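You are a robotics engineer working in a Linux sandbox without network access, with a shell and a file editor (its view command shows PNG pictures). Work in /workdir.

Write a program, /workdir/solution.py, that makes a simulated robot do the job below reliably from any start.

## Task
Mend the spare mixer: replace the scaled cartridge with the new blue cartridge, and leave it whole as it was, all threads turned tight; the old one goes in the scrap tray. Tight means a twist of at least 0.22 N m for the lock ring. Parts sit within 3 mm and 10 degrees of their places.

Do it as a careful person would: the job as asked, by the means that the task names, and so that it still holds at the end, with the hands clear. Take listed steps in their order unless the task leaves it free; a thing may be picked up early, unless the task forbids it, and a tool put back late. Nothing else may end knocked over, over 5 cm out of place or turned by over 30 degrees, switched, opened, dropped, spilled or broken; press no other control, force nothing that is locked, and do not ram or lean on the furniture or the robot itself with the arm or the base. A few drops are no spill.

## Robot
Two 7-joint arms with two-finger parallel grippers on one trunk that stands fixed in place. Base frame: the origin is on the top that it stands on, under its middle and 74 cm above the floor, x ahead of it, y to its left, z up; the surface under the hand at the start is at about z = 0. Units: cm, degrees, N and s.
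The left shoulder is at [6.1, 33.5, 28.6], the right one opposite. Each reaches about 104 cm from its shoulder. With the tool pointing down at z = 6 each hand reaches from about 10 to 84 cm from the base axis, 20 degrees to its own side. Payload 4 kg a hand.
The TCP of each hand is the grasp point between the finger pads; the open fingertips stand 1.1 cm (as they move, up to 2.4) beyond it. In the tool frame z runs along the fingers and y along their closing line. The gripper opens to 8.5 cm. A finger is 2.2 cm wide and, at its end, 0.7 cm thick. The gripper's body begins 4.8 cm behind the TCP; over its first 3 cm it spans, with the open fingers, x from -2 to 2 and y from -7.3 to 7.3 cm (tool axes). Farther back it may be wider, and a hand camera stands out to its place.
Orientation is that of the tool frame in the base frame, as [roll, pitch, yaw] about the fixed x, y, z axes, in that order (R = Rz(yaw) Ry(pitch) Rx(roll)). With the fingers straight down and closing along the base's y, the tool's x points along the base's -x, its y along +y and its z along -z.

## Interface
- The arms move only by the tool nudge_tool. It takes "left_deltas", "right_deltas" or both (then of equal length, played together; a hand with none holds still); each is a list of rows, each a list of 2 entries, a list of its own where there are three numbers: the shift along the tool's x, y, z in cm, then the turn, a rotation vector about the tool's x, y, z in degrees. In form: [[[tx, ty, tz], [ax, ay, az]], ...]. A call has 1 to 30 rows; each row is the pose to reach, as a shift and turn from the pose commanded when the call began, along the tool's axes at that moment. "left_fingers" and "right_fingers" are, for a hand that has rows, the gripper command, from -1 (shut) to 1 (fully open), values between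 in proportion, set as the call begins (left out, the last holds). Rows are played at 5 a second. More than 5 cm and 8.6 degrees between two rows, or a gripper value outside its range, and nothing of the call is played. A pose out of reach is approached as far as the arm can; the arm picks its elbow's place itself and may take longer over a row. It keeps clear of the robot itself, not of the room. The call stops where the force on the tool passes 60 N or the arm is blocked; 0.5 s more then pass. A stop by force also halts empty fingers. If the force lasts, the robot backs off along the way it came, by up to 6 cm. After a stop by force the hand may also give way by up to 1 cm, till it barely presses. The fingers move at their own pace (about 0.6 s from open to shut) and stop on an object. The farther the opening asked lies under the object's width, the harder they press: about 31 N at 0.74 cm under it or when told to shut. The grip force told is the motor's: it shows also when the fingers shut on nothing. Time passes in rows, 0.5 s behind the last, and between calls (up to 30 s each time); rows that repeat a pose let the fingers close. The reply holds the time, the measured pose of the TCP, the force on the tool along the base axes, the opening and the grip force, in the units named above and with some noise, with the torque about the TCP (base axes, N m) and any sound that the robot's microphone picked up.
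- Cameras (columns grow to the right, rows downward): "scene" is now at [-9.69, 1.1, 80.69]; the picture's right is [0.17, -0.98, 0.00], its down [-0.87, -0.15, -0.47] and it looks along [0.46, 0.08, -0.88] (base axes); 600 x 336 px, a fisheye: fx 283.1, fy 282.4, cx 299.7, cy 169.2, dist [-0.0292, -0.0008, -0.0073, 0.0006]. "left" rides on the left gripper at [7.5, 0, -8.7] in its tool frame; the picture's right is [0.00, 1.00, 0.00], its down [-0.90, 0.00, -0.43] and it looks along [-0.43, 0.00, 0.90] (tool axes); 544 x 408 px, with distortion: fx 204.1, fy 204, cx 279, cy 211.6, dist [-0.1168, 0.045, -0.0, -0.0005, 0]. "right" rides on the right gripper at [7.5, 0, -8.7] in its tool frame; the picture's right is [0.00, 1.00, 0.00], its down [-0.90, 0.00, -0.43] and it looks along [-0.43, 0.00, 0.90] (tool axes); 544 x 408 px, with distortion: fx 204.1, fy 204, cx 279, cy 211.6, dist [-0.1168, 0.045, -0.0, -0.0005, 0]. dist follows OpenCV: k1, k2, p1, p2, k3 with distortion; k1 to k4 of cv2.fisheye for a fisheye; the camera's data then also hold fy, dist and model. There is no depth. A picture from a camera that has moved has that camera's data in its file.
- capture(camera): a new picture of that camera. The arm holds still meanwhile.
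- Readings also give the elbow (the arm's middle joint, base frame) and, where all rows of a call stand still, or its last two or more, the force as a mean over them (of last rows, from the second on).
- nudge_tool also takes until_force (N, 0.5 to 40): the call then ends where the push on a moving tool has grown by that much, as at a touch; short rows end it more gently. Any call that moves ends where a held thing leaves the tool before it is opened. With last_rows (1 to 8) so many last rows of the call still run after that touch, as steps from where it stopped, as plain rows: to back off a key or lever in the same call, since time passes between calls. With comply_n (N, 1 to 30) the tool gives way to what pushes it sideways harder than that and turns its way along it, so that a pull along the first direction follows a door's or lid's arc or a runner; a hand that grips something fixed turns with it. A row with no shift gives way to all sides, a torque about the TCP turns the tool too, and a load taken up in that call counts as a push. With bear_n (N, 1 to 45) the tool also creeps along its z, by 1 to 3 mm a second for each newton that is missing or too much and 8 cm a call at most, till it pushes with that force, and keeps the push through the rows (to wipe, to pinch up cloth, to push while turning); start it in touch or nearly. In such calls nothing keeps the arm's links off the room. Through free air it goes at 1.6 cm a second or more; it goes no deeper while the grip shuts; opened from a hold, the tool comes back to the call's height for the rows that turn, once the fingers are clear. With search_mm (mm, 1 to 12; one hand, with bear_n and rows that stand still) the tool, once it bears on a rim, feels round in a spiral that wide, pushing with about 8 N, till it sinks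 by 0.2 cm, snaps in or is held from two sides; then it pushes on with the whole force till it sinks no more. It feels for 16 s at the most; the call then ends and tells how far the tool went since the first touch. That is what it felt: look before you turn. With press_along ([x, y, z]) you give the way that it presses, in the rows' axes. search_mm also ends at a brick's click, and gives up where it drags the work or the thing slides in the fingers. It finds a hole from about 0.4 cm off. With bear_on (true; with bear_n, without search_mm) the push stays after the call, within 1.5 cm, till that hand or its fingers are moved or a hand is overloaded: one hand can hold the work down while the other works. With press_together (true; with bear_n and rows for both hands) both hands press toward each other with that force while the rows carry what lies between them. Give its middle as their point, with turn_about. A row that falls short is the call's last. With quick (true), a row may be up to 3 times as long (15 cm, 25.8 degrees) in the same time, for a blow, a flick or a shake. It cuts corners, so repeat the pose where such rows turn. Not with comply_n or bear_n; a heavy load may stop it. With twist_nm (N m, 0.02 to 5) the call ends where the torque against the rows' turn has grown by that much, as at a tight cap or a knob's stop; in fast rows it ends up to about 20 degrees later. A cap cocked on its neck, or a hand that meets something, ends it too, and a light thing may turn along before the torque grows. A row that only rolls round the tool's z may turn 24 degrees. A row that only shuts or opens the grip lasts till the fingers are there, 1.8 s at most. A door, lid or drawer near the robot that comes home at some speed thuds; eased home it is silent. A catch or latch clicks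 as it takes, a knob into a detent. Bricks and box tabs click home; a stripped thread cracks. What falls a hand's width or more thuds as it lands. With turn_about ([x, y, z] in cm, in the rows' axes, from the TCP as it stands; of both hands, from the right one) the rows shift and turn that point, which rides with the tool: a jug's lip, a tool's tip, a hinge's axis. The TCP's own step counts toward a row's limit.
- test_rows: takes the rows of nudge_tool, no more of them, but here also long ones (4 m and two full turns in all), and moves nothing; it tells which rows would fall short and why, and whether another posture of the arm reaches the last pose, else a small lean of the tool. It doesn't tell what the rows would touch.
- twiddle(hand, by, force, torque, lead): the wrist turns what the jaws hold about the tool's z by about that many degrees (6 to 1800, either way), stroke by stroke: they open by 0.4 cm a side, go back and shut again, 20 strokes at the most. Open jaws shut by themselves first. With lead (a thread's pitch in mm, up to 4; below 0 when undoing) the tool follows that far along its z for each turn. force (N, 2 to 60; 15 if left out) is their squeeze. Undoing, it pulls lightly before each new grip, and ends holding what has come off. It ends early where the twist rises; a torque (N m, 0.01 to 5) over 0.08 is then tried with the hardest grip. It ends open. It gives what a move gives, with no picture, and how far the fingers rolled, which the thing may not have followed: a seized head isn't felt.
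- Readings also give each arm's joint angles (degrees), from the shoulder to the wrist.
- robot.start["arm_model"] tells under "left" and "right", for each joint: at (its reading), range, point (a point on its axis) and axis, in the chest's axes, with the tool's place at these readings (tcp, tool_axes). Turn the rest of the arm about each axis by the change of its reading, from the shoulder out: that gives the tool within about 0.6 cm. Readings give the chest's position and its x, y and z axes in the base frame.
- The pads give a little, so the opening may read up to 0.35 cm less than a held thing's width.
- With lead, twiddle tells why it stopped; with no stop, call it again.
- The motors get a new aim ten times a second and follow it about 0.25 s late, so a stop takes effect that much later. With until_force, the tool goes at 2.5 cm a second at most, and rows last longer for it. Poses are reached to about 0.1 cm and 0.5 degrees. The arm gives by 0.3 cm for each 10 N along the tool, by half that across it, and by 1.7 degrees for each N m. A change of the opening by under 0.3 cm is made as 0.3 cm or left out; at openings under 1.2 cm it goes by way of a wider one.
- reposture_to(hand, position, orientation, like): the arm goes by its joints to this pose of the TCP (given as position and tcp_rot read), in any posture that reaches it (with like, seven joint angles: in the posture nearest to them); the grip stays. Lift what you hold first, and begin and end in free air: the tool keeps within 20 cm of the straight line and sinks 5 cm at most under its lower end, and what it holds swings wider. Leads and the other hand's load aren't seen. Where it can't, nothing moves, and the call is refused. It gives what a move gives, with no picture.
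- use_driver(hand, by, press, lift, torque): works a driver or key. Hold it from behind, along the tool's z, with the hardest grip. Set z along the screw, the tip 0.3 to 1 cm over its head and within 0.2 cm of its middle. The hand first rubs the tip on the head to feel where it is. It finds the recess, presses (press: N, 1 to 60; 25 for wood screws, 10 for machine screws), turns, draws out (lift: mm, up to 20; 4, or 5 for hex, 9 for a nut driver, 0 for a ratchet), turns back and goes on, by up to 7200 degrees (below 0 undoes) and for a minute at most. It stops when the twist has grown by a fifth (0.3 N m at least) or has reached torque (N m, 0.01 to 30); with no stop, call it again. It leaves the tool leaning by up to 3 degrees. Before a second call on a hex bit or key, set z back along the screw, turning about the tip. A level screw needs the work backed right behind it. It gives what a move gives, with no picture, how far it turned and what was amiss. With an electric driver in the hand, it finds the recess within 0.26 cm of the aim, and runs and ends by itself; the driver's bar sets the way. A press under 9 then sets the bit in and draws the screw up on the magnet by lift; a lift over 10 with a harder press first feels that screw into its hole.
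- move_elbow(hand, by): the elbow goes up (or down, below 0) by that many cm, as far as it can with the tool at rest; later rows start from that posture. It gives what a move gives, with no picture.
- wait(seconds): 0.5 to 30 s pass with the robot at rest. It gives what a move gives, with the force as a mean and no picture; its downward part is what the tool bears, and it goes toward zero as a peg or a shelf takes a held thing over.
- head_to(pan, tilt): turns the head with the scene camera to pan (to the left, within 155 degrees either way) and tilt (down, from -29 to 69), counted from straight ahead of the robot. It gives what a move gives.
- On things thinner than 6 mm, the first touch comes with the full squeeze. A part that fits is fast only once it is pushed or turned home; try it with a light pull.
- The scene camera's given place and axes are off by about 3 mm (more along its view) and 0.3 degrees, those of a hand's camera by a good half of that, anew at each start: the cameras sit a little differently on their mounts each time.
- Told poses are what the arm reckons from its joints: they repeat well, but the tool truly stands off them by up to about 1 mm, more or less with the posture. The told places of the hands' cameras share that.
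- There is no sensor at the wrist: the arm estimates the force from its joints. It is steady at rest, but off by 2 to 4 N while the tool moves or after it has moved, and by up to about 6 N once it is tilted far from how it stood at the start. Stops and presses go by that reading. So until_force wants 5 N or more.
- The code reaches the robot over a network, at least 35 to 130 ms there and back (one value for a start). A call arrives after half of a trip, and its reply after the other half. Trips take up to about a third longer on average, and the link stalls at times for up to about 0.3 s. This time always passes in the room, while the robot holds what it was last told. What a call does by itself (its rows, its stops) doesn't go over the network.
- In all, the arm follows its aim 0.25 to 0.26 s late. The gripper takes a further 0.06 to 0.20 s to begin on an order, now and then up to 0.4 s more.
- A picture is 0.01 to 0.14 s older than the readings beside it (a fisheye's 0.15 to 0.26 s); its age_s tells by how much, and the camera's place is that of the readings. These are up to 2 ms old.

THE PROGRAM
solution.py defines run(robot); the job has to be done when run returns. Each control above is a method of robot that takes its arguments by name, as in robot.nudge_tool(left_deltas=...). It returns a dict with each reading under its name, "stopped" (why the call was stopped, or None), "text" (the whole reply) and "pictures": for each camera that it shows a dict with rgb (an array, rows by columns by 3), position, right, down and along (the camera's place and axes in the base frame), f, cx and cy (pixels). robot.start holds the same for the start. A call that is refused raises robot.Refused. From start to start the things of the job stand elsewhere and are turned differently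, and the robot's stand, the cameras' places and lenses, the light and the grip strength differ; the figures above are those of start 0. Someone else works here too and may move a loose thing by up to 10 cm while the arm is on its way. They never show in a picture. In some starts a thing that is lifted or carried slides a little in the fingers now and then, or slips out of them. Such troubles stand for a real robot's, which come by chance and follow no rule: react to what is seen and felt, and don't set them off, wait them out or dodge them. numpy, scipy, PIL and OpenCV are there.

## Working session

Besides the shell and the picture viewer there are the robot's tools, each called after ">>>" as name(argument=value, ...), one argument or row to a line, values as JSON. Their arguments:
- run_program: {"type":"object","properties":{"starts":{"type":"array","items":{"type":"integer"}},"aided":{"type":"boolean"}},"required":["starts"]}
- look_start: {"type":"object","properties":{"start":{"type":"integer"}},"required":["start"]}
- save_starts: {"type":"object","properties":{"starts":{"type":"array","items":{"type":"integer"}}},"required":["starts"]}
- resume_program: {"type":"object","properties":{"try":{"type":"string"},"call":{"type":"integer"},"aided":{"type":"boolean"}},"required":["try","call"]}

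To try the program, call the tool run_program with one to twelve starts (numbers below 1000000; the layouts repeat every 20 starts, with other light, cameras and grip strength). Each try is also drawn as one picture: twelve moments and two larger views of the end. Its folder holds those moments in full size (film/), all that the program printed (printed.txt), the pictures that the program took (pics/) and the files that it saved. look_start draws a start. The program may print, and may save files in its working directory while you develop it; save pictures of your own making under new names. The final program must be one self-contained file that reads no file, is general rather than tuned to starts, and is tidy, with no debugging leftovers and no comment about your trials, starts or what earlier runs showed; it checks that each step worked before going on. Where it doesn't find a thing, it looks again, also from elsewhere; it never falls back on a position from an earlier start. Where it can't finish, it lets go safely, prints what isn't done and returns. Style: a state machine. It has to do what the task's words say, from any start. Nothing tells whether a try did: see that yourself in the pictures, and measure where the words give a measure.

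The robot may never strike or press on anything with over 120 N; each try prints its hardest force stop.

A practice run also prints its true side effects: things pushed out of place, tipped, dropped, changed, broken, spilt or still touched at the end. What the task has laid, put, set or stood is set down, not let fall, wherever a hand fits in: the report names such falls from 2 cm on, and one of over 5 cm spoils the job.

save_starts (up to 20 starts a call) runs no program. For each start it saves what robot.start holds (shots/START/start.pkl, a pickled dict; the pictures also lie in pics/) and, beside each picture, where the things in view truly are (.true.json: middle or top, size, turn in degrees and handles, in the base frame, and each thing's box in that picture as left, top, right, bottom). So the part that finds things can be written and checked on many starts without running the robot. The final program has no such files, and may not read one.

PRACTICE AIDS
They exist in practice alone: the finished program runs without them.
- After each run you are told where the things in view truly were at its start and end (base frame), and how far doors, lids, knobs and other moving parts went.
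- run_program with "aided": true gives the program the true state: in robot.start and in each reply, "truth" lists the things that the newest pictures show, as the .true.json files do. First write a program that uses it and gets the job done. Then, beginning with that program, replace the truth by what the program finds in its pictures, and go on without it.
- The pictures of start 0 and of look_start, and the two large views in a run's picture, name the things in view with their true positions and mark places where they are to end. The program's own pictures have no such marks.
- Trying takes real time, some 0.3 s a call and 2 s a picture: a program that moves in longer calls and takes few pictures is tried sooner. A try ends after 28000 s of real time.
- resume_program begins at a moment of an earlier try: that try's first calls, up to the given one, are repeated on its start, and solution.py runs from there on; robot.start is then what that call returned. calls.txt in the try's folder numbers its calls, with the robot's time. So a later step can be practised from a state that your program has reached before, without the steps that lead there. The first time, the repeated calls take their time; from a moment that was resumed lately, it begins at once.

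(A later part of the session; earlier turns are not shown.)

```bash
cd /workdir; ls; ls dev; wc -l dev/sol.py solution.py; ls runs | tail -20
```

```text
dev
pics
runs
shots
solution.py
start0
a1.py
a2.py
cal.pkl
cam.py
ds.py
e1.py
e10.py
e11.py
e12.py
e13.py
e14.py
e15.py
e16.py
e17.py
e18.py
e19.py
e2.py
e20.py
e21.py
e22.py
e23.py
e24.py
e25.py
e3.py
e4.py
e5.py
e6.py
e7.py
e8.py
e9.py
ed.py
fall.py
gain.pkl
kin.py
lg.sh
lib.py
m.sh
mod.py
mont.py
prep_drop.py
prep_inject.py
prep_res.py
prep_truth.py
prep_x.py
res.py
see.py
sm.py
sol.py
sol_v1.py
sol_v2.py
sol_v3.py
sol_v3pre.py
sol_v4.py
sr.py
t1.py
t10.py
t11.py
t12.py
t13.py
t14.py
t15.py
t16.pkl
t16.py
t17.py
t18.py
t19.py
t2.py
t20.py
t21.py
t22.py
t23.py
t24.py
t25.py
t26.py
t3.py
t4.py
t5.py
t6.py
t7.py
t8.py
t9.py
tol.py
v1.py
wrap.py
  1536 dev/sol.py
  1665 solution.py
  3201 total
041_start15
042_start1
042_start10
042_start13
042_start14
042_start15
042_start9
043_start10
044_start9
045_start1
046_start10
047_start11
047_start15
047_start16
047_start18
047_start19
047_start3
047_start4
047_start6
048_start11
```

```bash
cd /workdir/dev; sed -n 1,520p sol.py
```

```text
"""Swap the cartridge of a single-lever mixer.

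The left arm does the work, guided by the camera on its hand. After every step it
looks down into the mixer, and the part that it sees on top decides the next state.

Lengths are in cm and angles in degrees. A pose is [x, y, z, yaw, tilt, roll]: a frame
with z up, rolled about x, tilted about y and then turned about the vertical. A part's
frame sits at the foot of its axis, with x along the spout once it is home. The hand's
frame sits at the TCP, with z up the wrist and the camera on the side of -x.
"""
import re
from collections import Counter
from contextlib import suppress
from dataclasses import dataclass
from itertools import chain, count, islice, product
from typing import Callable

import cv2
import numpy as np
from scipy.ndimage import gaussian_filter1d
from scipy.spatial.distance import cdist
from scipy.spatial.transform import Rotation

X, Y, Z, YAW, TILT, ROLL = range(6)


class Trouble(Exception):
    """A step did not work."""


# ---------------------------------------------------------------- geometry

def make_pose(xy=(0, 0), z=0.0, yaw=0.0, tilt=0.0, roll=0.0):
    return np.array([xy[X], xy[Y], z, yaw, tilt, roll], float)


def raised(pose, by):
    return pose + make_pose(z=by)


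def at_height(pose, z):
    return raised(pose, z - pose[Z])


def backed(pose, by):
    """The pose moved along its own z."""
    return np.r_[place(pose, (0, 0, by)), pose[3:]]


def shifted(pose, ahead, left):
    """The pose moved on its level, ahead along its yaw and to the left of that."""
    return np.r_[place(make_pose(pose, *pose[2:4]), (ahead, left, 0)), pose[3:]]


def frame(pose):
    return Rotation.from_euler("ZYX", pose[3:], degrees=True).as_matrix()


def angles_of(axes):
    yaw, tilt, roll = Rotation.from_matrix(axes).as_euler("ZYX", degrees=True)
    return wrap(yaw, YAW_LOW), tilt, roll


def place(pose, points):
    return np.asarray(points, float) @ frame(pose).T + pose[:3]


def wrap(angle, low=-180):
    return (angle - low) % 360 + low


def bearing(vector):
    return np.degrees(np.arctan2(vector[Y], vector[X]))


def apart(a, b):
    return np.hypot(a[X] - b[X], a[Y] - b[Y])


@dataclass
class Box:
    """An upright prism on a rectangle with rounded corners. Its pose lies in its top."""
    pose: np.ndarray
    half: tuple = (0.0, 0.0)
    rounding: float = 0.0
    depth: float = 50.0

    def outside(self, points):
        """How far points lie outside it, seen from above; below zero within."""
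        local = (np.asarray(points)[..., :2] - self.pose[:2]) @ frame(self.pose)[:2, :2]
        over = np.abs(local) - self.half
        within = np.minimum(over.max(-1), 0)
        return np.linalg.norm(np.maximum(over, 0), axis=-1) + within - self.rounding

    def corners(self, margin=0.0):
        rim = arc(self.rounding + margin + 1e-3, 0, count=16)[:, :3]
        rim += np.sign(rim) * [*self.half, 0]
        return place(self.pose, np.vstack([rim, rim - [0, 0, self.depth]]))


# An edge is a row of points with their tangents, run with the inside on its left.

def arc(radius, z, start=0, end=360, count=48):
    turn = np.radians(start + (end - start) * (np.arange(count) + 0.5) / count)
    cos, sin = np.cos(turn), np.sin(turn)
    return np.c_[radius * cos, radius * sin, 0 * turn + z, -sin, cos, 0 * turn]


def line(start, end, count):
    way = np.subtract(end, start)
    points = start + (np.arange(count)[:, None] + 0.5) / count * way
    return np.c_[points, np.tile(way / np.linalg.norm(way), (count, 1))]


def square(half, z):
    side = line((half, -0.7 * half, z), (half, 0.7 * half, z), 6).reshape(-1, 3)
    turns = [make_pose(yaw=yaw) for yaw in (0, 90, 180, 270)]
    return np.vstack([place(turn, side).reshape(-1, 6) for turn in turns])


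# An outline is a row of short strokes as (one end, other end, normal, least, most).
# A stroke shows while the line of sight's share along its normal lies between the last two.

def strokes(points, normals, least, most=2.0):
    count = len(points) - 1
    return np.c_[points[:-1], points[1:], np.broadcast_to(normals, (count, 3)),
                 np.tile((least, most), (count, 1))]


def ridge(start, end, normal, least=-0.5, most=2.0):
    count = int(np.linalg.norm(np.subtract(end, start)) / 0.7) + 2
    return strokes(np.linspace(start, end, count), normal / np.linalg.norm(normal), least, most)


def rim(radius, z, rise, least=-0.5, count=20):
    """A round edge whose normals rise by this angle."""
    points = arc(radius, z, -180 / count, 360 + 180 / count, count + 1)[:, :3]
    normals = arc(np.cos(np.radians(rise)), np.sin(np.radians(rise)), count=count)[:, :3]
    return strokes(points, normals, least)


def flank(low, high):
    """The side of a cone between two circles, each as (radius, z). It shows where sight grazes it."""
    normal = high[1] - low[1], low[0] - high[0]
    ends = zip(*(arc(*circle, count=24)[:, :3] for circle in (low, high, normal)))
    return np.vstack([ridge(*end, -0.11, 0.11) for end in ends])


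# ---------------------------------------------------------------- colours

LIGHT, WARMTH, GREEN = range(3)
WEIGHTS = np.float32([1.0, 3.5, 6.0])       # what a step in each of them counts for


def is_chrome(colour):
    return (np.abs(colour[..., WARMTH]) < 0.06) & (np.abs(colour[..., GREEN]) < 0.02)


def is_brass(colour):
    return (colour[..., WARMTH] > 0.2) & (colour[..., GREEN] > 0.035)


def is_blue(colour):
    return colour[..., WARMTH] < -0.1


def is_red(colour):
    return colour[..., GREEN] < -0.08


def is_wood(colour):
    return colour[..., WARMTH] > 0.13


def is_scale(colour):
    return (np.abs(colour[..., WARMTH] - 0.11) < 0.055) & (colour[..., GREEN] > 0.002)


def white_balance(rgb):
    """Gains that turn the room's prevailing grey into a neutral mid grey."""
    pixels = cv2.blur(rgb.astype(np.float32), (5, 5))[::3, ::3].reshape(-1, 3)
    pixels = pixels[(pixels.min(1) > 35) & (pixels.max(1) < 245)]
    tint = np.log(pixels / pixels[:, 1:2])
    warmth = tint[:, 0] - tint[:, 2]
    grey = warmth < np.percentile(warmth, 60)
    for _ in range(3):
        grey = np.abs(tint - np.median(tint[grey], 0)).max(1) < 0.08
    return 120 / np.median(pixels[grey], 0)


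# How the colour changes across an edge, going outward.
ANY = (0, 0, 0)
WARMER = (0, 1, 0)
LIGHTER = (1, 0, 0)
OFF_CHROME = (-0.4, 0.9, 0)
OFF_BRASS = (0, -0.5, -0.8)
ONTO_BRASS = (0, 0.5, 0.8)


# ---------------------------------------------------------------- the things

@dataclass(frozen=True, eq=False)
class Part:
    name: str
    colour: Callable
    contrast: float         # how strong its edges are in a picture
    area: float             # seen from above
    shape: tuple            # cylinders as (x, bottom, top, radius)
    edges: tuple            # what shows from above when it stands loose
    outline: np.ndarray     # what shows of it from any side
    rests: tuple            # the tilts and rolls in which it may lie after a fall
    pinches: tuple          # where it can be taken then, as (point, closing lines, width)
    width: float            # where it is gripped
    grip: float             # the TCP's height over its foot
    seat: float             # its foot's height when it is home
    entry: float            # how far above the seat it first meets the mixer
    caught: float           # up to this far above the seat it cannot fall off
    probe: tuple            # opening, and the TCP's height with the fingertips on it at home
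    grip_turns: tuple = ()  # the hand's yaw against its own; any, if it is round
    snaps: bool = False     # whether it clicks home
    steady: float = 30.0    # let go at up to this lean, it settles upright

    @property
    def skin(self):
        return self.outline[::2, :3]


ACROSS = arc(1, 0, -7.5, 172.5, 12)[:, :3]
ALONG = np.array([(0, 0, 1.0)])
ANY_TILT = ((0, 0), (35, 0), (90, 0), (145, 0), (180, 0))
CARTRIDGE = dict(
    area=9.6, shape=((0, 0, 3.6, 1.9), (0, 3.6, 4.9, 1.25), (0, 4.9, 6.8, 0.65)),
    edges=((arc(1.71, 3.6, -160, 160, 60), WARMER), (square(0.46, 6.8), ANY)),
    outline=np.vstack([rim(1.75, 0, -45), flank((1.75, 0), (1.75, 3.6)), rim(1.75, 3.6, 45),
                       flank((1.25, 3.7), (1.25, 4.9)), rim(1.25, 4.9, 45, -0.3),
                       flank((0.53, 5.0), (0.53, 6.8)), rim(0.55, 6.8, 45, -0.3, count=8)]),
    rests=((0, 0), (55, 0), (90, 0), (135, 0)),
    pinches=(((0, 0, 2.2), ACROSS, 3.5), ((0, 0, 3.4), ALONG, 6.8)),
    width=0.9, grip=7.4, seat=11.75, entry=3.5, caught=2.0, probe=(0.0, 20.9),
    grip_turns=(0, 90, 180, 270))
OLD = Part("scaled cartridge", is_scale, contrast=0.08, **CARTRIDGE)
BLUE = Part("blue cartridge", is_blue, contrast=0.11, **CARTRIDGE)
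RING = Part(
    "lock ring", is_brass, contrast=0.16, area=18.0, shape=((0, 0, 1.7, 2.45),),
    edges=((arc(2.32, 1.7), (0, -0.3, -0.95)), (arc(1.3, 1.7), (0.7, 0, 0.7))),
    outline=np.vstack([rim(2.15, 0, -90, 0.1), rim(2.38, 0, -45), flank((2.4, 0), (2.4, 1.7)),
                       rim(2.35, 1.7, 45), rim(1.3, 1.7, 90, 0.1), rim(1.3, 1.5, -110, 0.6)]),
    rests=ANY_TILT, pinches=(((0, 0, 0.85), ACROSS, 4.87),),
    width=4.87, grip=2.25, seat=14.1, entry=3.2, caught=2.2, probe=(3.2, 18.1))
DOME = Part(
    "dome cover", is_chrome, contrast=0.16, area=23.0, shape=((0, 0, 2.9, 2.75),),
    edges=((arc(2.6, 2.0), WARMER), (arc(1.28, 2.9), LIGHTER)),
    outline=np.vstack([rim(2.55, 0, -90, 0.1), rim(2.72, 0, -45, 0.0), rim(2.62, 1.9, 75, 0.5),
                       flank((2.45, 2.3), (1.9, 2.8)), rim(1.3, 2.9, 90, 0.1),
                       rim(1.28, 2.85, 90, 0.1), rim(1.28, 2.8, -105, 0.75)]),
    rests=ANY_TILT, pinches=(((0, 0, 1.1), ACROSS, 5.5),),
    width=5.5, grip=2.5, seat=13.85, entry=2.4, caught=1.35, probe=(3.0, 19.05), snaps=True)
HANDLE = Part(
    "handle", is_chrome, contrast=0.14, area=19.0,
    shape=((0, 0, 2.5, 1.7), (2.5, 1.0, 2.3, 1.0), (4.2, 1.4, 2.5, 1.0),
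           (5.9, 1.7, 2.7, 1.0), (7.6, 2.0, 2.9, 1.0)),
    edges=((arc(1.7, 1.85, 35, 325, 40), ANY),
           (np.vstack([line((2.2, -0.76, 1.9), (8.2, -0.76, 2.85), 16),
                       line((8.2, 0.76, 2.85), (2.2, 0.76, 1.9), 16)]), WARMER),
           (line((8.35, -0.5, 2.9), (8.35, 0.5, 2.9), 8), WARMER)),
    outline=np.vstack([
        rim(0.55, 0, -90, 0.3, count=8), rim(1.7, 0, -45), flank((1.7, 0), (1.7, 1.85)),
        rim(1.68, 1.9, 30), flank((1.6, 2.0), (0.7, 2.45)),
        *(ridge((2.0, 0.75 * y, 1.57 + 0.3 * z), (8.4, 0.75 * y, 2.6 + 0.3 * z), (0, y, z))
          for y in (-1, 1) for z in (-1, 1)),
        *(ridge((8.4, -0.75, 2.6 + 0.3 * z), (8.4, 0.75, 2.6 + 0.3 * z), (1, 0, z)) for z in (-1, 1))]),
    rests=((0, 0), (19, 0), (4, 180), (7, 90), (7, -90)),
    pinches=(((0, 0, 1.1), ACROSS[4:9], 3.4), ((3.6, 0, 1.83), ACROSS[6:7], 1.5),
             ((3.6, 0, 1.83), np.array([(-0.16, 0, 0.99)]), 0.6)),
    width=3.4, grip=2.6, seat=17.05, entry=1.6, caught=1.0, probe=(0.0, 21.63),
    grip_turns=(0, 180), snaps=True, steady=56.0)
STACK = (None, BLUE, RING, DOME, HANDLE)


def level_of(part):
    return STACK.index(BLUE if part is OLD else part)


# The mixer's top from above, and the parts that may then be uppermost.
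MIXER_TOPS = (
    (((arc(2.75, 15.95, 25, 335, 60), OFF_CHROME),), (HANDLE,)),
    (((arc(2.75, 15.95, 25, 335, 60), OFF_CHROME), (arc(1.33, 16.7), LIGHTER)), (DOME,)),
    (((arc(2.35, 15.8), OFF_BRASS), (arc(1.32, 15.8), ONTO_BRASS)), (RING,)),
    (((arc(2.25, 15.2), OFF_BRASS), (arc(1.77, 15.2), ONTO_BRASS)), (OLD, BLUE, None)))
BOARD_TOP, BLOCK_TOP, NECK_TOP = 1.0, 5.0, 15.2
TRAY_FLOOR, TRAY_RIM = 1.4, 3.5
PITCH, THREAD_TURN = 0.15, 1080
TIGHT = 0.35            # N m, with a margin over what is asked

TRUNK = Box(make_pose(z=13), rounding=5.0, depth=13)
TOO_NEAR = Box(make_pose((6.1, 33.5)), rounding=27.0)   # round the shoulder, where the arm is cramped
FLIP = np.diag([-1.0, 1.0, -1.0])       # from the hand's frame to the tool's
CAMERA = np.array([-7.5, 0.0, 8.7])
PADS = 1.4              # a part is pinched this far beyond the TCP
TIPS = 2.3              # and the shut fingers end this far beyond it
FINGER_ROW = 235        # below this row of its pictures the hand sees itself
YAW_LOW = -45           # the wrist's whole turn begins here
MID_YAW = 120           # and has about its middle here
STROKE = (15, 255)      # the wrist's yaws between which the ring is turned
PROBES = ((0, 0), (-0.17, 0), (0.17, 0), (0, 0.17), (0, -0.17), (-0.34, 0), (0.34, 0))
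PASSING_HEIGHT = 26.0   # here the empty fingers pass over the mixer
SAFE_HEIGHT = 31.0      # here the fingers pass over everything on the bench
CEILING = 34.0          # up to here the wrist passes under the shelf


# ---------------------------------------------------------------- seeing

@dataclass
class Blob:
    area: float
    middle: np.ndarray
    core: np.ndarray        # the middle of the largest circle within it
    girth: float            # that circle's radius
    box: Box                # the smallest rectangle round it, x along its length


def closed(mask, size):
    return cv2.morphologyEx(np.uint8(mask), cv2.MORPH_CLOSE, np.ones((size, size), np.uint8)) > 0


class View:
    """A picture, held as light, warmth and green, with its camera's geometry."""

    def __init__(self, picture, gain, shift=0.0):
        red, green, blue = cv2.split(picture["rgb"].astype(np.float32) * np.float32(gain))
        total = red + green + blue + 20
        self.colour = cv2.merge([np.log(total / 380), (red - blue) / total,
                                 (green - (red + blue) / 2) / total])
        self.smooth = cv2.GaussianBlur(self.colour, (0, 0), 1.0)
        u, _, vt = np.linalg.svd([picture["right"], picture["down"], picture["along"]])
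        self.axes = u @ vt
        self.position = np.add(picture["position"], shift)
        self.focal = np.array([picture["f"], picture.get("fy", picture["f"])])
        self.centre = np.array([picture["cx"], picture["cy"]])
        self.dist = picture["dist"]
        self.fisheye = "fish" in picture["model"]

    def project(self, points):
        local = (points - self.position) @ self.axes.T
        xy = local[..., :2] / np.maximum(local[..., 2:], 1e-3)
        r2, k = (xy ** 2).sum(-1, keepdims=True), self.dist
        if self.fisheye:
            r = np.sqrt(r2) + 1e-9
            t = np.arctan(r)
            xy = xy * t / r * np.polyval([k[3], k[2], k[1], k[0], 1], t * t)
        else:
            x, y = xy[..., :1], xy[..., 1:]
            skew = [2 * k[2] * x * y + k[3] * (r2 + 2 * x * x),
                    2 * k[3] * x * y + k[2] * (r2 + 2 * y * y)]
            xy = xy * np.polyval([k[4], k[1], k[0], 1], r2) + np.concatenate(skew, -1)
        return xy * self.focal + self.centre

    def read(self, pixels, image=None):
        grid = pixels.astype(np.float32).reshape(len(pixels), -1, 2)
        values = cv2.remap(self.colour if image is None else image, grid, None, cv2.INTER_LINEAR)
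        return values.reshape(pixels.shape[:-1] + (-1,))

    def colour_at(self, points):
        return self.read(self.project(points))

    def covered(self, boxes, margin=0.0):
        """The pixels that these boxes cover."""
        mask = np.zeros(self.colour.shape[:2], np.uint8)
        for box in boxes:
            pixels = self.project(box.corners(margin)).clip(-1e4, 1e4).astype(np.int32)
            cv2.fillConvexPoly(mask, cv2.convexHull(pixels), 1)
        return mask > 0

    def levels(self):
        return np.uint8(np.clip(self.smooth * WEIGHTS * 50 + 128, 0, 255))

    def sharp(self, least=12):
        """The pixels on and between sharp edges."""
        steps = cv2.morphologyEx(self.levels(), cv2.MORPH_GRADIENT, np.ones((5, 5), np.uint8))
        return closed(steps.max(2) > least, 11)

    def stands_out(self):
        """The pixels of small, sharply drawn things."""
        levels = self.levels()
        return self.sharp() & (cv2.absdiff(levels, cv2.medianBlur(levels, 51)).max(2) > 8)

    def edge_maps(self, hidden, contrast):
        """How clearly edges run in each of eight headings, from a loose to a strict match."""
        down, right = np.gradient(cv2.GaussianBlur(self.colour, (0, 0), 0.8) * WEIGHTS, axis=(0, 1))
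        slopes = np.array([np.linalg.norm(down * np.cos(heading) - right * np.sin(heading), axis=2)
                           for heading in np.arange(8, dtype=np.float32) * np.pi / 8])
        top = slopes.max(0) + 1e-6
        known = ~self.covered(hidden, 0.2)
        known[FINGER_ROW:] = known[0] = known[:, 0] = known[:, -1] = False
        edges = np.tanh(top / contrast) * (slopes / top) ** 6 * known
        maps = []
        for reach in (3, 2, 1):
            disc = cv2.getStructuringElement(cv2.MORPH_ELLIPSE, (2 * reach + 1,) * 2)
            near = [cv2.GaussianBlur(cv2.dilate(edge, disc), (0, 0), 0.5 + 0.6 * reach) for edge in edges]
            maps.append((np.array(near) - 0.45) * known)
        return maps

    def blobs(self, mask, z, bridge=0.3, step=0.1, reach=42):
        """The patches of a mask, laid on the level z, the largest first."""
        mask = mask.astype(np.float32)
        if not self.fisheye:
            mask[FINGER_ROW:] = 0
        origin = (self.position + self.axes[2] * (z - self.position[Z]) / self.axes[2, Z])[:2] - reach
        ticks = np.arange(0, 2 * reach, step)
        xs, ys = np.meshgrid(ticks + origin[X], ticks + origin[Y])
        plan = np.uint8(self.read(self.project(np.dstack([xs, ys, 0 * xs + z])), mask)[..., 0] > 0.5)
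        for operation, size in ((cv2.MORPH_OPEN, 0.3), (cv2.MORPH_CLOSE, bridge)):
            plan = cv2.morphologyEx(plan, operation, np.ones((int(size / step) | 1,) * 2, np.uint8))
        found = []
        for contour in cv2.findContours(plan, cv2.RETR_EXTERNAL, cv2.CHAIN_APPROX_SIMPLE)[0]:
            if cv2.contourArea(contour) * step ** 2 < 2:
                continue
            filled = cv2.drawContours(np.zeros_like(plan), [contour], 0, 1, -1)
            depth = cv2.distanceTransform(filled, cv2.DIST_L2, 5)
            middle, core = (np.argwhere(patch).mean(0)[::-1] * step + origin
                            for patch in (filled, depth > 0.95 * depth.max()))
            centre, size, yaw = cv2.minAreaRect(contour)
            pose = make_pose(np.multiply(centre, step) + origin, z, yaw + 90 * (size[1] > size[0]))
            box = Box(pose, (max(size) * step / 2, min(size) * step / 2))
            found.append(Blob(filled.sum() * step ** 2, middle, core, depth.max() * step, box))
        return sorted(found, key=lambda blob: -blob.area)

    def edge_strength(self, pixels, along, sense, offsets):
        """How clearly an edge of the given sense shows at each offset across each point."""
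        across = along @ [[0, 1], [-1, 0]]
        grid = (pixels[:, None, None] + offsets[:, None, None] * across[:, None, None]
                + np.array([[-1], [0], [1]]) * along[:, None, None])
        step = offsets[1] - offsets[0]
        slope = gaussian_filter1d(self.read(grid).mean(2), 0.7 / step, axis=1, order=1)
        slope *= WEIGHTS / step
        return np.where(sense.any(1)[:, None], np.maximum((slope * sense[:, None]).sum(2), 0),
                        np.linalg.norm(slope, axis=2))

    def fit(self, edges, pose, reach=0.8, turn=0):
        """Shift and turn a model onto the picture. Gives its pose and the share of it that shows."""
        model = np.vstack([points for points, _ in edges])
        member = np.repeat(np.eye(len(edges)), [len(points) for points, _ in edges], axis=0)
        sense = member @ [change for _, change in edges]
        free = [X, Y, YAW] if turn else [X, Y]
        each, step = np.arange(len(model)), 0.25
        pose, swell = np.array(pose, float), np.zeros(len(edges))

        def measure(moves):
            pixels = self.project(place(pose, model[:, :3]))
            along = self.project(place(pose, model[:, :3] + 0.01 * model[:, 3:])) - pixels
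            along /= np.linalg.norm(along, axis=1, keepdims=True)
            nudged = [self.project(place(pose + 0.01 * unit, model[:, :3])) for unit in np.eye(6)[:4]]
            rates = ((np.array(nudged) - pixels) * (along @ [[0, 1], [-1, 0]])).sum(2).T / 0.01
            span = int((np.abs(moves @ rates.T).max() + 5) / step)
            offsets = np.arange(-span, span + 1) * step
            return rates, offsets, self.edge_strength(pixels, along, sense, offsets)

        shifts = np.arange(-reach, reach + 0.01, 0.06)
        moves = np.stack(np.meshgrid(shifts, shifts, 0, np.arange(-turn, turn + 1)), -1).reshape(-1, 4)
        rates, offsets, strength = measure(moves)
        index = np.rint((moves @ rates.T - offsets[0]) / step).astype(int)
        pose[:4] += moves[np.tanh(strength / 0.15)[each, index].mean(1).argmax()]

        for _ in range(3):
            rates, offsets, strength = measure(np.zeros(4))
            inner = strength[:, 1:-1]
            peaks = inner * (inner >= strength[:, :-2]) * (inner > strength[:, 2:])
            near = np.exp(-0.5 * ((offsets[1:-1] - (member @ swell)[:, None]) / 1.2) ** 2)
            best = (peaks * near).argmax(1) + 1
            before, top, after = (strength[each, best + k] for k in (-1, 0, 1))
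            seen = offsets[best] + step / 2 * (before - after) / np.minimum(before - 2 * top + after, -1e-6)
            trust = np.tanh(top / 0.12) ** 2 * (np.abs(seen) < 3)
            system = np.c_[rates[:, free], member]
            damping = np.diag([0.01] * len(free) + [1.5] * len(edges))
            answer = np.r_[np.zeros(len(free)), swell]
            for _ in range(6):
                weighted = system.T * trust / (1 + ((seen - system @ answer) / 0.5) ** 2) ** 2
                answer = np.linalg.solve(weighted @ system + damping, weighted @ seen)
            pose[free] += answer[:len(free)]
            swell = answer[len(free):]
        good = (top > 0.06) & (np.abs(seen - system @ answer) < 0.6) & (np.abs(seen) < 2)
        return pose, np.mean(good @ member / member.sum(0))


def find_board(view):
    for blob in view.blobs(is_wood(view.smooth), BOARD_TOP, bridge=2.0, step=0.25, reach=60):
        if 26 < blob.box.half[0] < 30.5 and 12 < blob.box.half[1] < 15.5:
            blob.box.pose[YAW] = blob.box.pose[YAW] % 180
            return blob.box
    return None


def find_tray(view):
    for blob in view.blobs(is_red(view.smooth), TRAY_RIM - 0.5, bridge=1.0):
        if 4.5 < blob.box.half[0] < 7 and 3.5 < blob.box.half[1] < 6:
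            return Box(at_height(blob.box.pose, TRAY_RIM), (5.5, 4.5), depth=TRAY_RIM - BOARD_TOP)
    return None


def find_surroundings(view, board):
    """Boxes round what lies off the board: past its ends, the wall, and the leaning leaflet."""
    def box(origin, ahead, left, half, top):
        return Box(at_height(shifted(origin, ahead, left), top), half, depth=top)

    length, width = board.half
    corner = shifted(board.pose, length, -width - 2)
    beyond = view.covered([box(board.pose, 0, -width - 13, (45, 10), BOARD_TOP)])
    for blob in view.blobs(view.sharp(8) & beyond, 0, bridge=3.0, step=0.2)[:1]:
        blob.box.pose[YAW] %= 180
        if blob.box.half[0] > 8 and abs(blob.box.pose[YAW] - board.pose[YAW]) < 15:
            corner = shifted(blob.box.pose, *np.add(blob.box.half, (0.5, 1.0)))
    return [*(box(board.pose, end * (length + 30), 0, (15, 45), 14) for end in (-1, 1)),
            box(board.pose, 0, -width - 34, (60, 10), 30),
            *(box(corner, -40, -8.5 - top / 2, (40, 10), top) for top in range(3, 28, 3))]


def find_mixer(view, board):
    """The mixer's rough pose: a metal disc with the spout for a tail."""
    metal = is_chrome(view.smooth) | is_brass(view.smooth)
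    inland = Box(board.pose, np.subtract(board.half, 1.0), depth=0)
```

```bash
cd /workdir/dev; sed -n 520,1020p sol.py
```

```text
    inland = Box(board.pose, np.subtract(board.half, 1.0), depth=0)
    for blob in view.blobs(metal & view.covered([inland]), NECK_TOP):
        if 2.0 < blob.girth < 3.8 and blob.box.half[0] > 6:
            return make_pose(blob.core, yaw=bearing(blob.middle - blob.core))
    return None


def uppermost(view, mixer):
    """Tell the part on top of the mixer by the colours round its axis."""
    def zone(z, inner, outer):
        rings = [arc(radius, z)[:, :3] for radius in np.linspace(inner, outer, 4)]
        return np.median(view.colour_at(place(mixer, np.vstack(rings))), 0)

    collar, body, neck = zone(16.5, 0.8, 1.1), zone(15.5, 1.45, 1.65), zone(15.5, 1.92, 2.15)
    if neck[WARMTH] < 0.15:
        return HANDLE if is_chrome(collar) else DOME
    if is_brass(body):
        return RING
    if is_blue(collar):
        return BLUE
    return OLD if collar[LIGHT] - neck[LIGHT] > -0.35 else None


def read_mixer(view, guess, least):
    """The mixer's pose and its uppermost part, from a picture taken straight above it."""
    fits = [(*view.fit(edges, guess), parts) for edges, parts in MIXER_TOPS]
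    for pose, quality, parts in sorted(fits, key=lambda fitted: -fitted[1]):
        part = uppermost(view, pose)
        if quality > least and part in parts:
            along, across = np.meshgrid(np.linspace(4, 11, 30), np.linspace(-1.8, 1.8, 61))
            for _ in range(5):
                warmth = view.colour_at(place(pose, np.dstack([along, across, 0 * along + 13])))[..., WARMTH]
                spout = np.clip((0.09 - warmth) / 0.04, 0, 1)
                pose[YAW] += bearing([(spout * along).sum(), (spout * across).sum()])
            if 0.3 < spout.mean() < 0.8:
                return pose, part
    return None


def key_yaw(view, pose):
    """The yaw of a standing blue cartridge, whose key points away from the spout."""
    level = make_pose(pose, pose[Z])
    rims = [arc(radius, 3.6, count=360)[:, :3] for radius in (1.86, 1.93, 2.0)]
    warmth = view.colour_at(place(level, rims))[..., WARMTH]
    blueness = np.clip(-warmth / 0.15, 0, 1).mean(0)
    return gaussian_filter1d(blueness, 5, mode="wrap").argmax() + 0.5 - 180


def handle_rest(view, guess):
    """The handle stands level, or has sunk onto its lever, which then looks shorter."""
    def sharpness(pose):
        along, across = np.meshgrid(np.arange(8.0, 8.75, 0.08), (-0.3, -0.1, 0.1, 0.3))
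        end = view.colour_at(place(pose, np.dstack([along, across, 0 * along + 2.9]))).mean(0)
        return np.linalg.norm((end[3:] - end[:-3]) * [0.5, 3.5, 0], axis=1).max()

    level = view.fit(HANDLE.edges[:2], make_pose(guess, *guess[2:4]), reach=1.2, turn=8)[0]
    sunk = shifted(level, -0.55, 0) + make_pose(z=0.58, tilt=19)
    return max(level, sunk, key=sharpness)


def read_part(view, part, guess):
    """A standing part's pose and how well it fits, from a picture taken straight above it."""
    if part is BLUE:
        guess = view.fit(part.edges[:1], guess)[0]
        guess[YAW] = key_yaw(view, guess)
    elif part is HANDLE:
        guess = handle_rest(view, guess)
    turn = 8 if part.grip_turns else 0
    pose = view.fit(part.edges, guess, turn=turn)[0]
    return view.fit(part.edges[:2], pose, reach=0.3, turn=turn // 4)


def support(views, maps, outline, axes, centres):
    """How much edge the pictures show along an outline in many poses, and its length in them."""
    total, length = np.zeros((2, len(axes)))
    for view, edges in zip(views, maps):
        sight = np.einsum("mi,mij->mj", view.position - centres, axes)
        facing = sight / np.linalg.norm(sight, axis=1, keepdims=True) @ outline[:, 6:9].T
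        which, stroke = np.nonzero((facing > outline[:, 9]) & (facing < outline[:, 10]))
        ends = outline[stroke, :6].reshape(-1, 2, 3) @ axes[which].transpose(0, 2, 1)
        ends = view.project(ends + centres[which, None])
        right, down = (ends[:, 1] - ends[:, 0]).T
        column, row = np.rint(ends.mean(1)).clip(0, np.subtract(edges.shape[:0:-1], 1)).astype(int).T
        heading = np.rint(np.arctan2(down, right) * 8 / np.pi).astype(int) % 8
        total += np.bincount(which, np.hypot(right, down) * edges[heading, row, column], len(axes))
        length += np.bincount(which, np.hypot(right, down), len(axes))
    return total, length


def read_fallen(views, part, near, hidden, ground, rise=0.0):
    """The pose of a part that may lie anyhow, and how clearly it shows, from several sides.

    Poses are scattered round each of its rests, up to `rise` above the ground,
    and the best are varied ever more finely.
    """
    random, scatter, brood = np.random.default_rng(0), 1500, 50
    middle = (part.skin.max(0) + part.skin.min(0)) / 2
    outline, skin = part.outline - np.r_[middle, middle, np.zeros(5)], part.skin[::2] - middle
    loose, fair, strict = zip(*(view.edge_maps(hidden, part.contrast) for view in views))
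    rounds = ((loose, 16, 0.35), (loose, 12, 0.3), (fair, 8, 0.2), (fair, 6, 0.15),
              (strict, 4, 0.12), (strict, 3, 0.08), (strict, 2, 0.06), (strict, 1, 0.04))
    found = []
    for rest in part.rests:
        angles = np.c_[random.uniform(0, 360, scatter), np.tile(rest, (scatter, 1))]
        axes = Rotation.from_euler("ZYX", angles, degrees=True).as_matrix()
        spots = random.normal(near[:2], 1.5, (scatter, 2))
        centres = np.c_[spots, ground(spots) - (axes[:, Z] @ skin.T).min(1)]
        centres[:, Z] += np.linspace(0, rise, scatter)
        score = support(views, loose, outline, axes, centres)[0]
        for maps, keep, size in rounds:
            parents = np.repeat(np.argsort(-score)[:keep], brood)
            steps = random.normal(0, size, (len(parents), 6))
            steps[::brood] = 0
            axes = Rotation.from_rotvec(steps[:, 3:] / 3).as_matrix() @ axes[parents]
            centres = centres[parents] + steps[:, :3]
            points = skin @ axes.transpose(0, 2, 1) + centres[:, None]
            centres[:, Z] += (ground(points, inset=0.6) - points[..., Z] - 0.25).max(1).clip(0)
            score, length = support(views, maps, outline, axes, centres)
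            best = score.reshape(keep, brood).argmax(1) + brood * np.arange(keep)
            axes, centres, score, length = axes[best], centres[best], score[best], length[best]
        pose = np.r_[centres[0] - axes[0] @ middle, angles_of(axes[0])]
        found.append((score[0], pose, score[0] / length[0]))
    return max(found, key=lambda fitted: fitted[0])[1:]


# ---------------------------------------------------------------- moving

class Arm:
    """One arm, steered by poses of its hand."""

    def __init__(self, robot, side):
        self.robot, self.side, self.reply = robot, side, robot.start
        self.latched = False        # whether a part was last heard to snap on, not to pop off

    def reading(self, name):
        return self.reply[f"{self.side}_{name}"]

    @property
    def opening(self):
        return self.reading("opening")

    @property
    def tool(self):
        return Rotation.from_euler("xyz", self.reading("tcp_rot"), degrees=True).as_matrix()

    @property
    def pose(self):
        return np.r_[self.reading("position"), angles_of(self.tool @ FLIP)]

    def rows(self, poses):
        rows, last = [], np.zeros(3)
        for pose in poses:
            turn = Rotation.from_matrix(self.tool.T @ frame(pose) @ FLIP).as_rotvec(degrees=True)
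            long_way = turn * (1 - 360 / max(np.linalg.norm(turn), 1e-9))
            if turn @ last < 0 and np.linalg.norm(long_way - last) < np.linalg.norm(turn - last):
                turn = long_way
            rows.append([(self.tool.T @ (pose[:3] - self.pose[:3])).tolist(), turn.tolist()])
            last = turn
        return rows

    def way(self, goals, step, turn, pause=1):
        """The poses along straight legs to the goals, with a pause at each corner."""
        poses, here = [], self.pose
        for goal in goals:
            leg = np.abs(goal - here)
            steps = max(np.linalg.norm(leg[:3]) / step, (leg[3:] @ (1, 2, 2) + 1) / turn)
            poses += [*np.linspace(here, goal, int(steps) + 2)[1:], *[goal] * pause]
            here = goal
        return poses

    def play(self, rows, opening=None, **options):
        """Play rows. Gives why the call was stopped, if it was."""
        options[f"{self.side}_deltas"] = rows
        if opening is not None:
            options[f"{self.side}_fingers"] = float(np.clip(opening / 4.25 - 1, -1, 1))
        self.reply = self.robot.nudge_tool(**options)
        for sound in re.findall("snap|pop", str(self.reply.get("heard"))):
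            self.latched = sound == "snap"
        return self.reply["stopped"]

    def follow(self, goals, step=4.0, **options):
        poses = self.way(goals, step, 8.0)
        for first in range(0, len(poses), 30):
            if self.play(self.rows(poses[first:first + 30]), **options):
                break
        return self.reply["stopped"]

    def stay(self, rows=3, **options):
        return self.play([[[0, 0, 0], [0, 0, 0]]] * rows, **options)

    def roll(self, angle, rate, pitch=0.0, **options):
        """Turn the hand about its own axis, rising along a thread of this pitch."""
        turns = np.linspace(0, angle, int(abs(angle) / rate) + 2)[1:].tolist()
        return self.play([[[0, 0, -pitch * turn / 360], [0, 0, -turn]] for turn in turns], **options)

    def is_cramped(self):
        """Whether the arm has twisted, or the wrist is wound the wrong way for its yaws."""
        joints = self.reading("joint angles")
        wound = joints[6] + self.pose[YAW] - MID_YAW
        return joints[1] < -15 or max(abs(joints[2]), abs(joints[4])) > 50 or abs(wound) > 150

    def raise_elbow(self):
        self.reply = self.robot.move_elbow(hand=self.side, by=40)

    def straighten(self, position):
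        """Go upright to a position, with the elbow up and the twisting joints at their middle."""
        self.raise_elbow()
        self.reply = self.robot.reposture_to(
            hand=self.side, position=position.tolist(), orientation=[180, 0, MID_YAW - 180],
            like=[40, 10, 0, 95, 0, 70, 0])

    def can_follow(self, goals):
        rows = self.rows(self.way(goals, 50.0, 60.0, pause=0))
        return "every row is in reach" in self.robot.test_rows(**{f"{self.side}_deltas": rows})


def hand_balls(opening):
    """Balls (x, y, z, radius) that fill the hand and the wrist, in the hand's frame."""
    side = opening / 2
    half = [(-0.7, side + 0.45, -1.8, 0.45), (0.7, side + 0.45, -1.8, 0.45),
            (-0.6, side + 0.55, -0.4, 0.55), (0.6, side + 0.55, -0.4, 0.55),
            (0, side + 1.1, 1.8, 1.2), (0, side + 1.2, 4.6, 1.9), (0, 4.6, 7.2, 2.1),
            (0, 1.5, 6.8, 2.2), (-6, 2.2, 12.5, 2.5)]
    middle = [(4.2, 0, 9.3, 2.0), (-8.3, 0, 9.3, 2.0), (-4.5, 0, 10, 2.0), (0, 0, 11, 4.2),
              (0, 0, 17, 4.5), (0, 0, 24, 5.0), (0, 0, 31, 6.5)]
    return np.vstack([half, np.multiply(half, [1, -1, 1, 1]), middle])


def underside(pose, balls):
    """The height of the lowest of the balls that ride on a pose."""
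    return (place(pose, balls[:, :3])[:, Z] - balls[:, 3]).min()


def boxes_of(part, pose):
    """Upright boxes round a part."""
    boxes = []
    for x, bottom, top, radius in part.shape:
        foot, head = place(pose, [(x, 0, bottom), (x, 0, top)])
        height = abs(head[Z] - foot[Z]) + 2 * radius * np.hypot(*frame(pose)[:2, Z])
        middle = make_pose((foot + head) / 2, (foot[Z] + head[Z] + height) / 2, bearing(head - foot))
        boxes.append(Box(middle, (apart(foot, head) / 2, 0), radius, height))
    return boxes


def clearance(poses, balls, boxes):
    """The least gap between balls that ride on these poses and the boxes."""
    points = np.array([place(pose, balls[:, :3]) for pose in poses])
    gaps = np.array([(box.outside(points),
                      np.abs(points[..., Z] - box.pose[Z] + box.depth / 2) - box.depth / 2)
                     for box in boxes])
    return (np.linalg.norm(np.maximum(gaps, 0), axis=1) - balls[:, 3]).min()


def upright_over(hand):
    return make_pose(hand, max(hand[Z], PASSING_HEIGHT), hand[YAW])


def hand_on(point, yaw, tilt, ground):
    """The hand with its pads on a point, or just so far above it that its tips clear the ground."""
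    hand = backed(make_pose(point, point[Z], yaw, tilt), PADS)
    return raised(hand, max(ground - underside(hand, hand_balls(0)[:4]), 0))


class Hold:
    """How a part sits in the hand."""

    def __init__(self, part, pose, hand, width):
        self.part, self.width = part, width
        self.axes = frame(hand).T @ frame(pose)
        self.offset = frame(hand).T @ (pose[:3] - hand[:3])
        self.balls = np.c_[part.skin @ self.axes.T + self.offset, np.zeros(len(part.skin))]

    def hand_for(self, pose):
        axes = frame(pose) @ self.axes.T
        return np.r_[pose[:3] - axes @ self.offset, angles_of(axes)]

    def settled(self, hand, level):
        """The part's pose once it is let go there and stands upright on that level."""
        return make_pose(place(hand, self.offset), level, bearing(frame(hand) @ self.axes[:, X]))

    def fits(self, opening):
        """Whether the open hand is clear of the part."""
        hand = hand_balls(opening)
        return (cdist(self.balls[:, :3], hand[:, :3]) > hand[:, 3]).all()

    def landings(self):
        """Poses of the hand over level ground to let go in, with their costs, the best first.

        The part is to settle upright, or else to lie square on its side, and hardly to fall.
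        """
        upright = -np.degrees(np.arctan2(self.axes[X, Z], self.axes[Z, Z]))
        tilts = [tilt for tilt in (upright, upright - 90, upright + 90) if abs(tilt) < 80]
        side = np.sign(self.axes[Y, Z])
        rolls = (0, 45 * side, 60 * side) if abs(self.axes[Y, Z]) > 0.6 else (0,)
        balls, choices = hand_balls(self.width + 2), []
        for tilt, roll in product((*tilts, *range(-80, 81, 10)), rolls):
            hand = make_pose(tilt=tilt, roll=roll)
            lean = np.degrees(np.arccos(np.clip((frame(hand) @ self.axes)[Z, Z], -1, 1)))
            rest = -underside(hand, self.balls)
            fall = max(-0.1 - underside(hand, balls) - rest, 0)
            middle = place(hand, self.balls[:, :3].mean(0))[Z] + rest
            cost = lean if lean < self.part.steady else 3 * abs(lean - 90) + 100 * (self.part is not OLD)
            choices.append((cost + 20 * fall + 4 * middle + 0.05 * abs(tilt), raised(hand, rest + fall)))
        return sorted(choices, key=lambda choice: choice[0])


# ---------------------------------------------------------------- the job

class Job:
    """The state machine. Each state does one step and returns the next state."""

    def __init__(self, robot):
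        self.robot = robot
        self.arm = Arm(robot, "left")
        self.gain = None                # the hand camera's white balance
        self.camera_error = np.zeros(3)
        self.board = self.tray = self.mixer = None
        self.surroundings = []
        self.top = HANDLE               # the mixer's uppermost part
        self.places = {}                # the poses of the loose parts
        self.held = None
        self.astray = None              # a part that has slipped from the hand
        self.rebuilding = False
        self.done = set()               # the parts that are where they are to end
        self.aim = None                 # the hand's last chosen goal
        self.failed_aims = []

    def run(self):
        state, troubles = self.find_work, Counter()
        for step in count():
            try:
                state = state()
            except (Trouble, self.robot.Refused) as trouble:
                print(f"{state.__name__}: {trouble}")
                troubles[str(trouble)] += 1
                self.failed_aims += [] if self.aim is None else [self.aim]
                state = None if state == self.leave else self.recover
            if state is None:
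                break
            if step > 150 or max(troubles.values(), default=0) > 5:
                state = self.leave
        missing = [part.name for part in (OLD, *STACK[1:]) if part not in self.done]
        print(f"Not done: {', '.join(missing)} not in place." if missing else "The mixer is mended.")

    # ------------------------------------------------------------ states

    def find_work(self):
        """Find the board with the head's camera and take the right hand out of the way."""
        for pan in (0, 25, -25):
            self.robot.head_to(pan=pan, tilt=62)
            picture = self.robot.capture(camera="scene")["pictures"]["scene"]
            board = find_board(View(picture, white_balance(picture["rgb"])))
            if board:
                idle = Arm(self.robot, "right")
                idle.raise_elbow()
                aside = make_pose(board.pose[:2] + [3, -43.5], CEILING - 1, -44)
                if idle.follow([at_height(idle.pose, aside[Z]), aside]):
                    raise Trouble("the right hand is blocked")
                self.board = board
                return self.survey
        print("The board is not to be seen.")
        return None

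    def survey(self):
        """Find the mixer and the tray from above, and learn the hand camera's error."""
        self.mixer = None
        for view in self.overviews():
            self.board = find_board(view) or self.board
            self.tray = find_tray(view) or self.tray
            mixer = find_mixer(view, self.board)
            if mixer is not None and self.tray:
                break
        else:
            raise Trouble("the mixer or the tray is not to be seen")
        self.mixer, self.surroundings = mixer, find_surroundings(view, self.board)
        for guess in self.sightings(view, BLUE)[:1]:
            self.places.setdefault(BLUE, guess)
        if self.astray:
            return self.inspect
        first, first_axes = self.look_into_mixer(yaw=0), frame(self.arm.pose)
        second, second_axes = self.look_into_mixer(yaw=180), frame(self.arm.pose)
        error = np.linalg.lstsq((first_axes - second_axes)[:2, :2], (second - first)[:2], rcond=None)[0]
        if np.linalg.norm(error) > 0.7:
            self.mixer = None
            raise Trouble("the mixer has moved")
        self.camera_error[:2] += error
        return self.inspect

    def inspect(self):
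        """Look into the mixer and choose the next step."""
        self.ease_arm()
        if self.look_into_mixer(yaw=90) is None:
            return self.lift_off
        if self.astray not in (None, OLD, self.top):
            return self.retrieve
        self.astray = None
        self.rebuilding = self.top is None or self.rebuilding and self.top is not OLD
        if not self.rebuilding:
            return self.unscrew if self.top is RING else self.take_off
        if OLD not in self.done:
            return self.scrap
        if self.top and self.top not in self.done:
            return self.tighten if self.top is RING else self.press_home
        return self.leave if self.top is HANDLE else self.put_on

    def take_off(self):
        """Pull the uppermost part off the mixer."""
        if self.top is OLD:
            self.look_at_tray()
        pose = raised(self.home(self.top), self.feel(self.top))
        hand = raised(pose, self.top.grip)
        self.reach_round(hand, self.top.width)
        self.grab(self.top, pose, hand, self.top.width)
        return self.put_away

    def unscrew(self):
        """Undo the ring stroke by stroke until a light pull brings it off."""
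        rise = self.feel(RING)
        hand = make_pose(self.mixer, RING.seat + RING.grip + rise, STROKE[0])
        self.reach_round(hand, RING.width)
        self.pinch(RING.width)
        if not rise:
            self.arm.roll(20, 10)
        to_go, stops = 0 if rise else THREAD_TURN, 0
        while stops < 4 and to_go > -THREAD_TURN:
            if to_go <= 0 and self.pull_ring():
                return self.put_away
            hand[Z] = RING.seat + RING.grip + PITCH * (THREAD_TURN - max(to_go, 0)) / 360
            gone, stopped = self.turn_ring(hand, STROKE[1], rate=15)
            to_go -= gone
            stops = (stops if gone < 60 else 0) + stopped
        raise Trouble("the ring does not come off")

    def put_away(self):
        """Lift the held part clear of the mixer and set it down: in the tray, if it is scrap."""
        part = self.held.part
        self.move([raised(self.arm.pose, part.entry)], step=1.0)
        self.top = STACK[level_of(part) - 1]
        self.set_down()
        return self.inspect

    def scrap(self):
        """See that the old cartridge is in the tray."""
        view = self.look_at_tray()
        grid = np.mgrid[-4:4:0.2, -3:3:0.2, 0:1].T[0]
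        floor = place(at_height(self.tray.pose, TRAY_FLOOR + 1), grid)
        if is_scale(view.colour_at(floor)).mean() > 0.1:
            self.done.add(OLD)
            return self.inspect
        self.astray = OLD
        return self.retrieve

    def lift_off(self):
        """Take away a part that has fallen askew onto the mixer."""
        part, spot = self.astray, at_height(self.mixer, NECK_TOP)
        pose, clarity = self.examine(part, spot, hidden=[], rise=3.0)
        self.places[part] = pose
        if clarity < 0.11 or not self.take_as_it_lies(part, pose):
            raise Trouble(f"the {part.name} cannot be taken off the mixer")
        self.set_down()
        return self.inspect

    def retrieve(self):
        """Find a fallen part. Unless it stands ready to be taken, bring it into the open."""
        part = self.astray
        pose = self.search(part)
        if part is not OLD and self.stands_ready(part, pose):
            self.astray = None
        elif self.take_as_it_lies(part, pose):
            self.set_down()
        else:
            self.drag(part, pose)
        return self.inspect

    def put_on(self):
        """Fetch the next part and lower it into its place."""
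        part = STACK[level_of(self.top) + 1]
        self.astray = part
        self.pick_up(part)
        home = self.home(part)
        if not part.grip_turns:
            home[YAW] = self.arm.pose[YAW]
        hand = self.held.hand_for(home)
        self.arm.latched = False
        above = raised(hand, part.entry + 1.4)
        self.travel(above)
        for x, y in PROBES:
            self.settle(shifted(above, x, y))
            if self.touch(hand[Z] - 0.8) < hand[Z] + part.caught:
                self.release()
                return self.inspect
            self.move([at_height(self.arm.pose, above[Z])], step=1.0)
        raise Trouble(f"the {part.name} does not go on")

    def tighten(self):
        """Screw the ring down stroke by stroke until it stops the wrist time after time."""
        hand = make_pose(self.mixer, RING.seat + RING.grip + PITCH * THREAD_TURN / 360, STROKE[1])
        self.reach_round(hand, RING.width)
        self.pinch(RING.width)
        self.touch(hand[Z] - 1.0)
        to_go, stops = THREAD_TURN, 0
```

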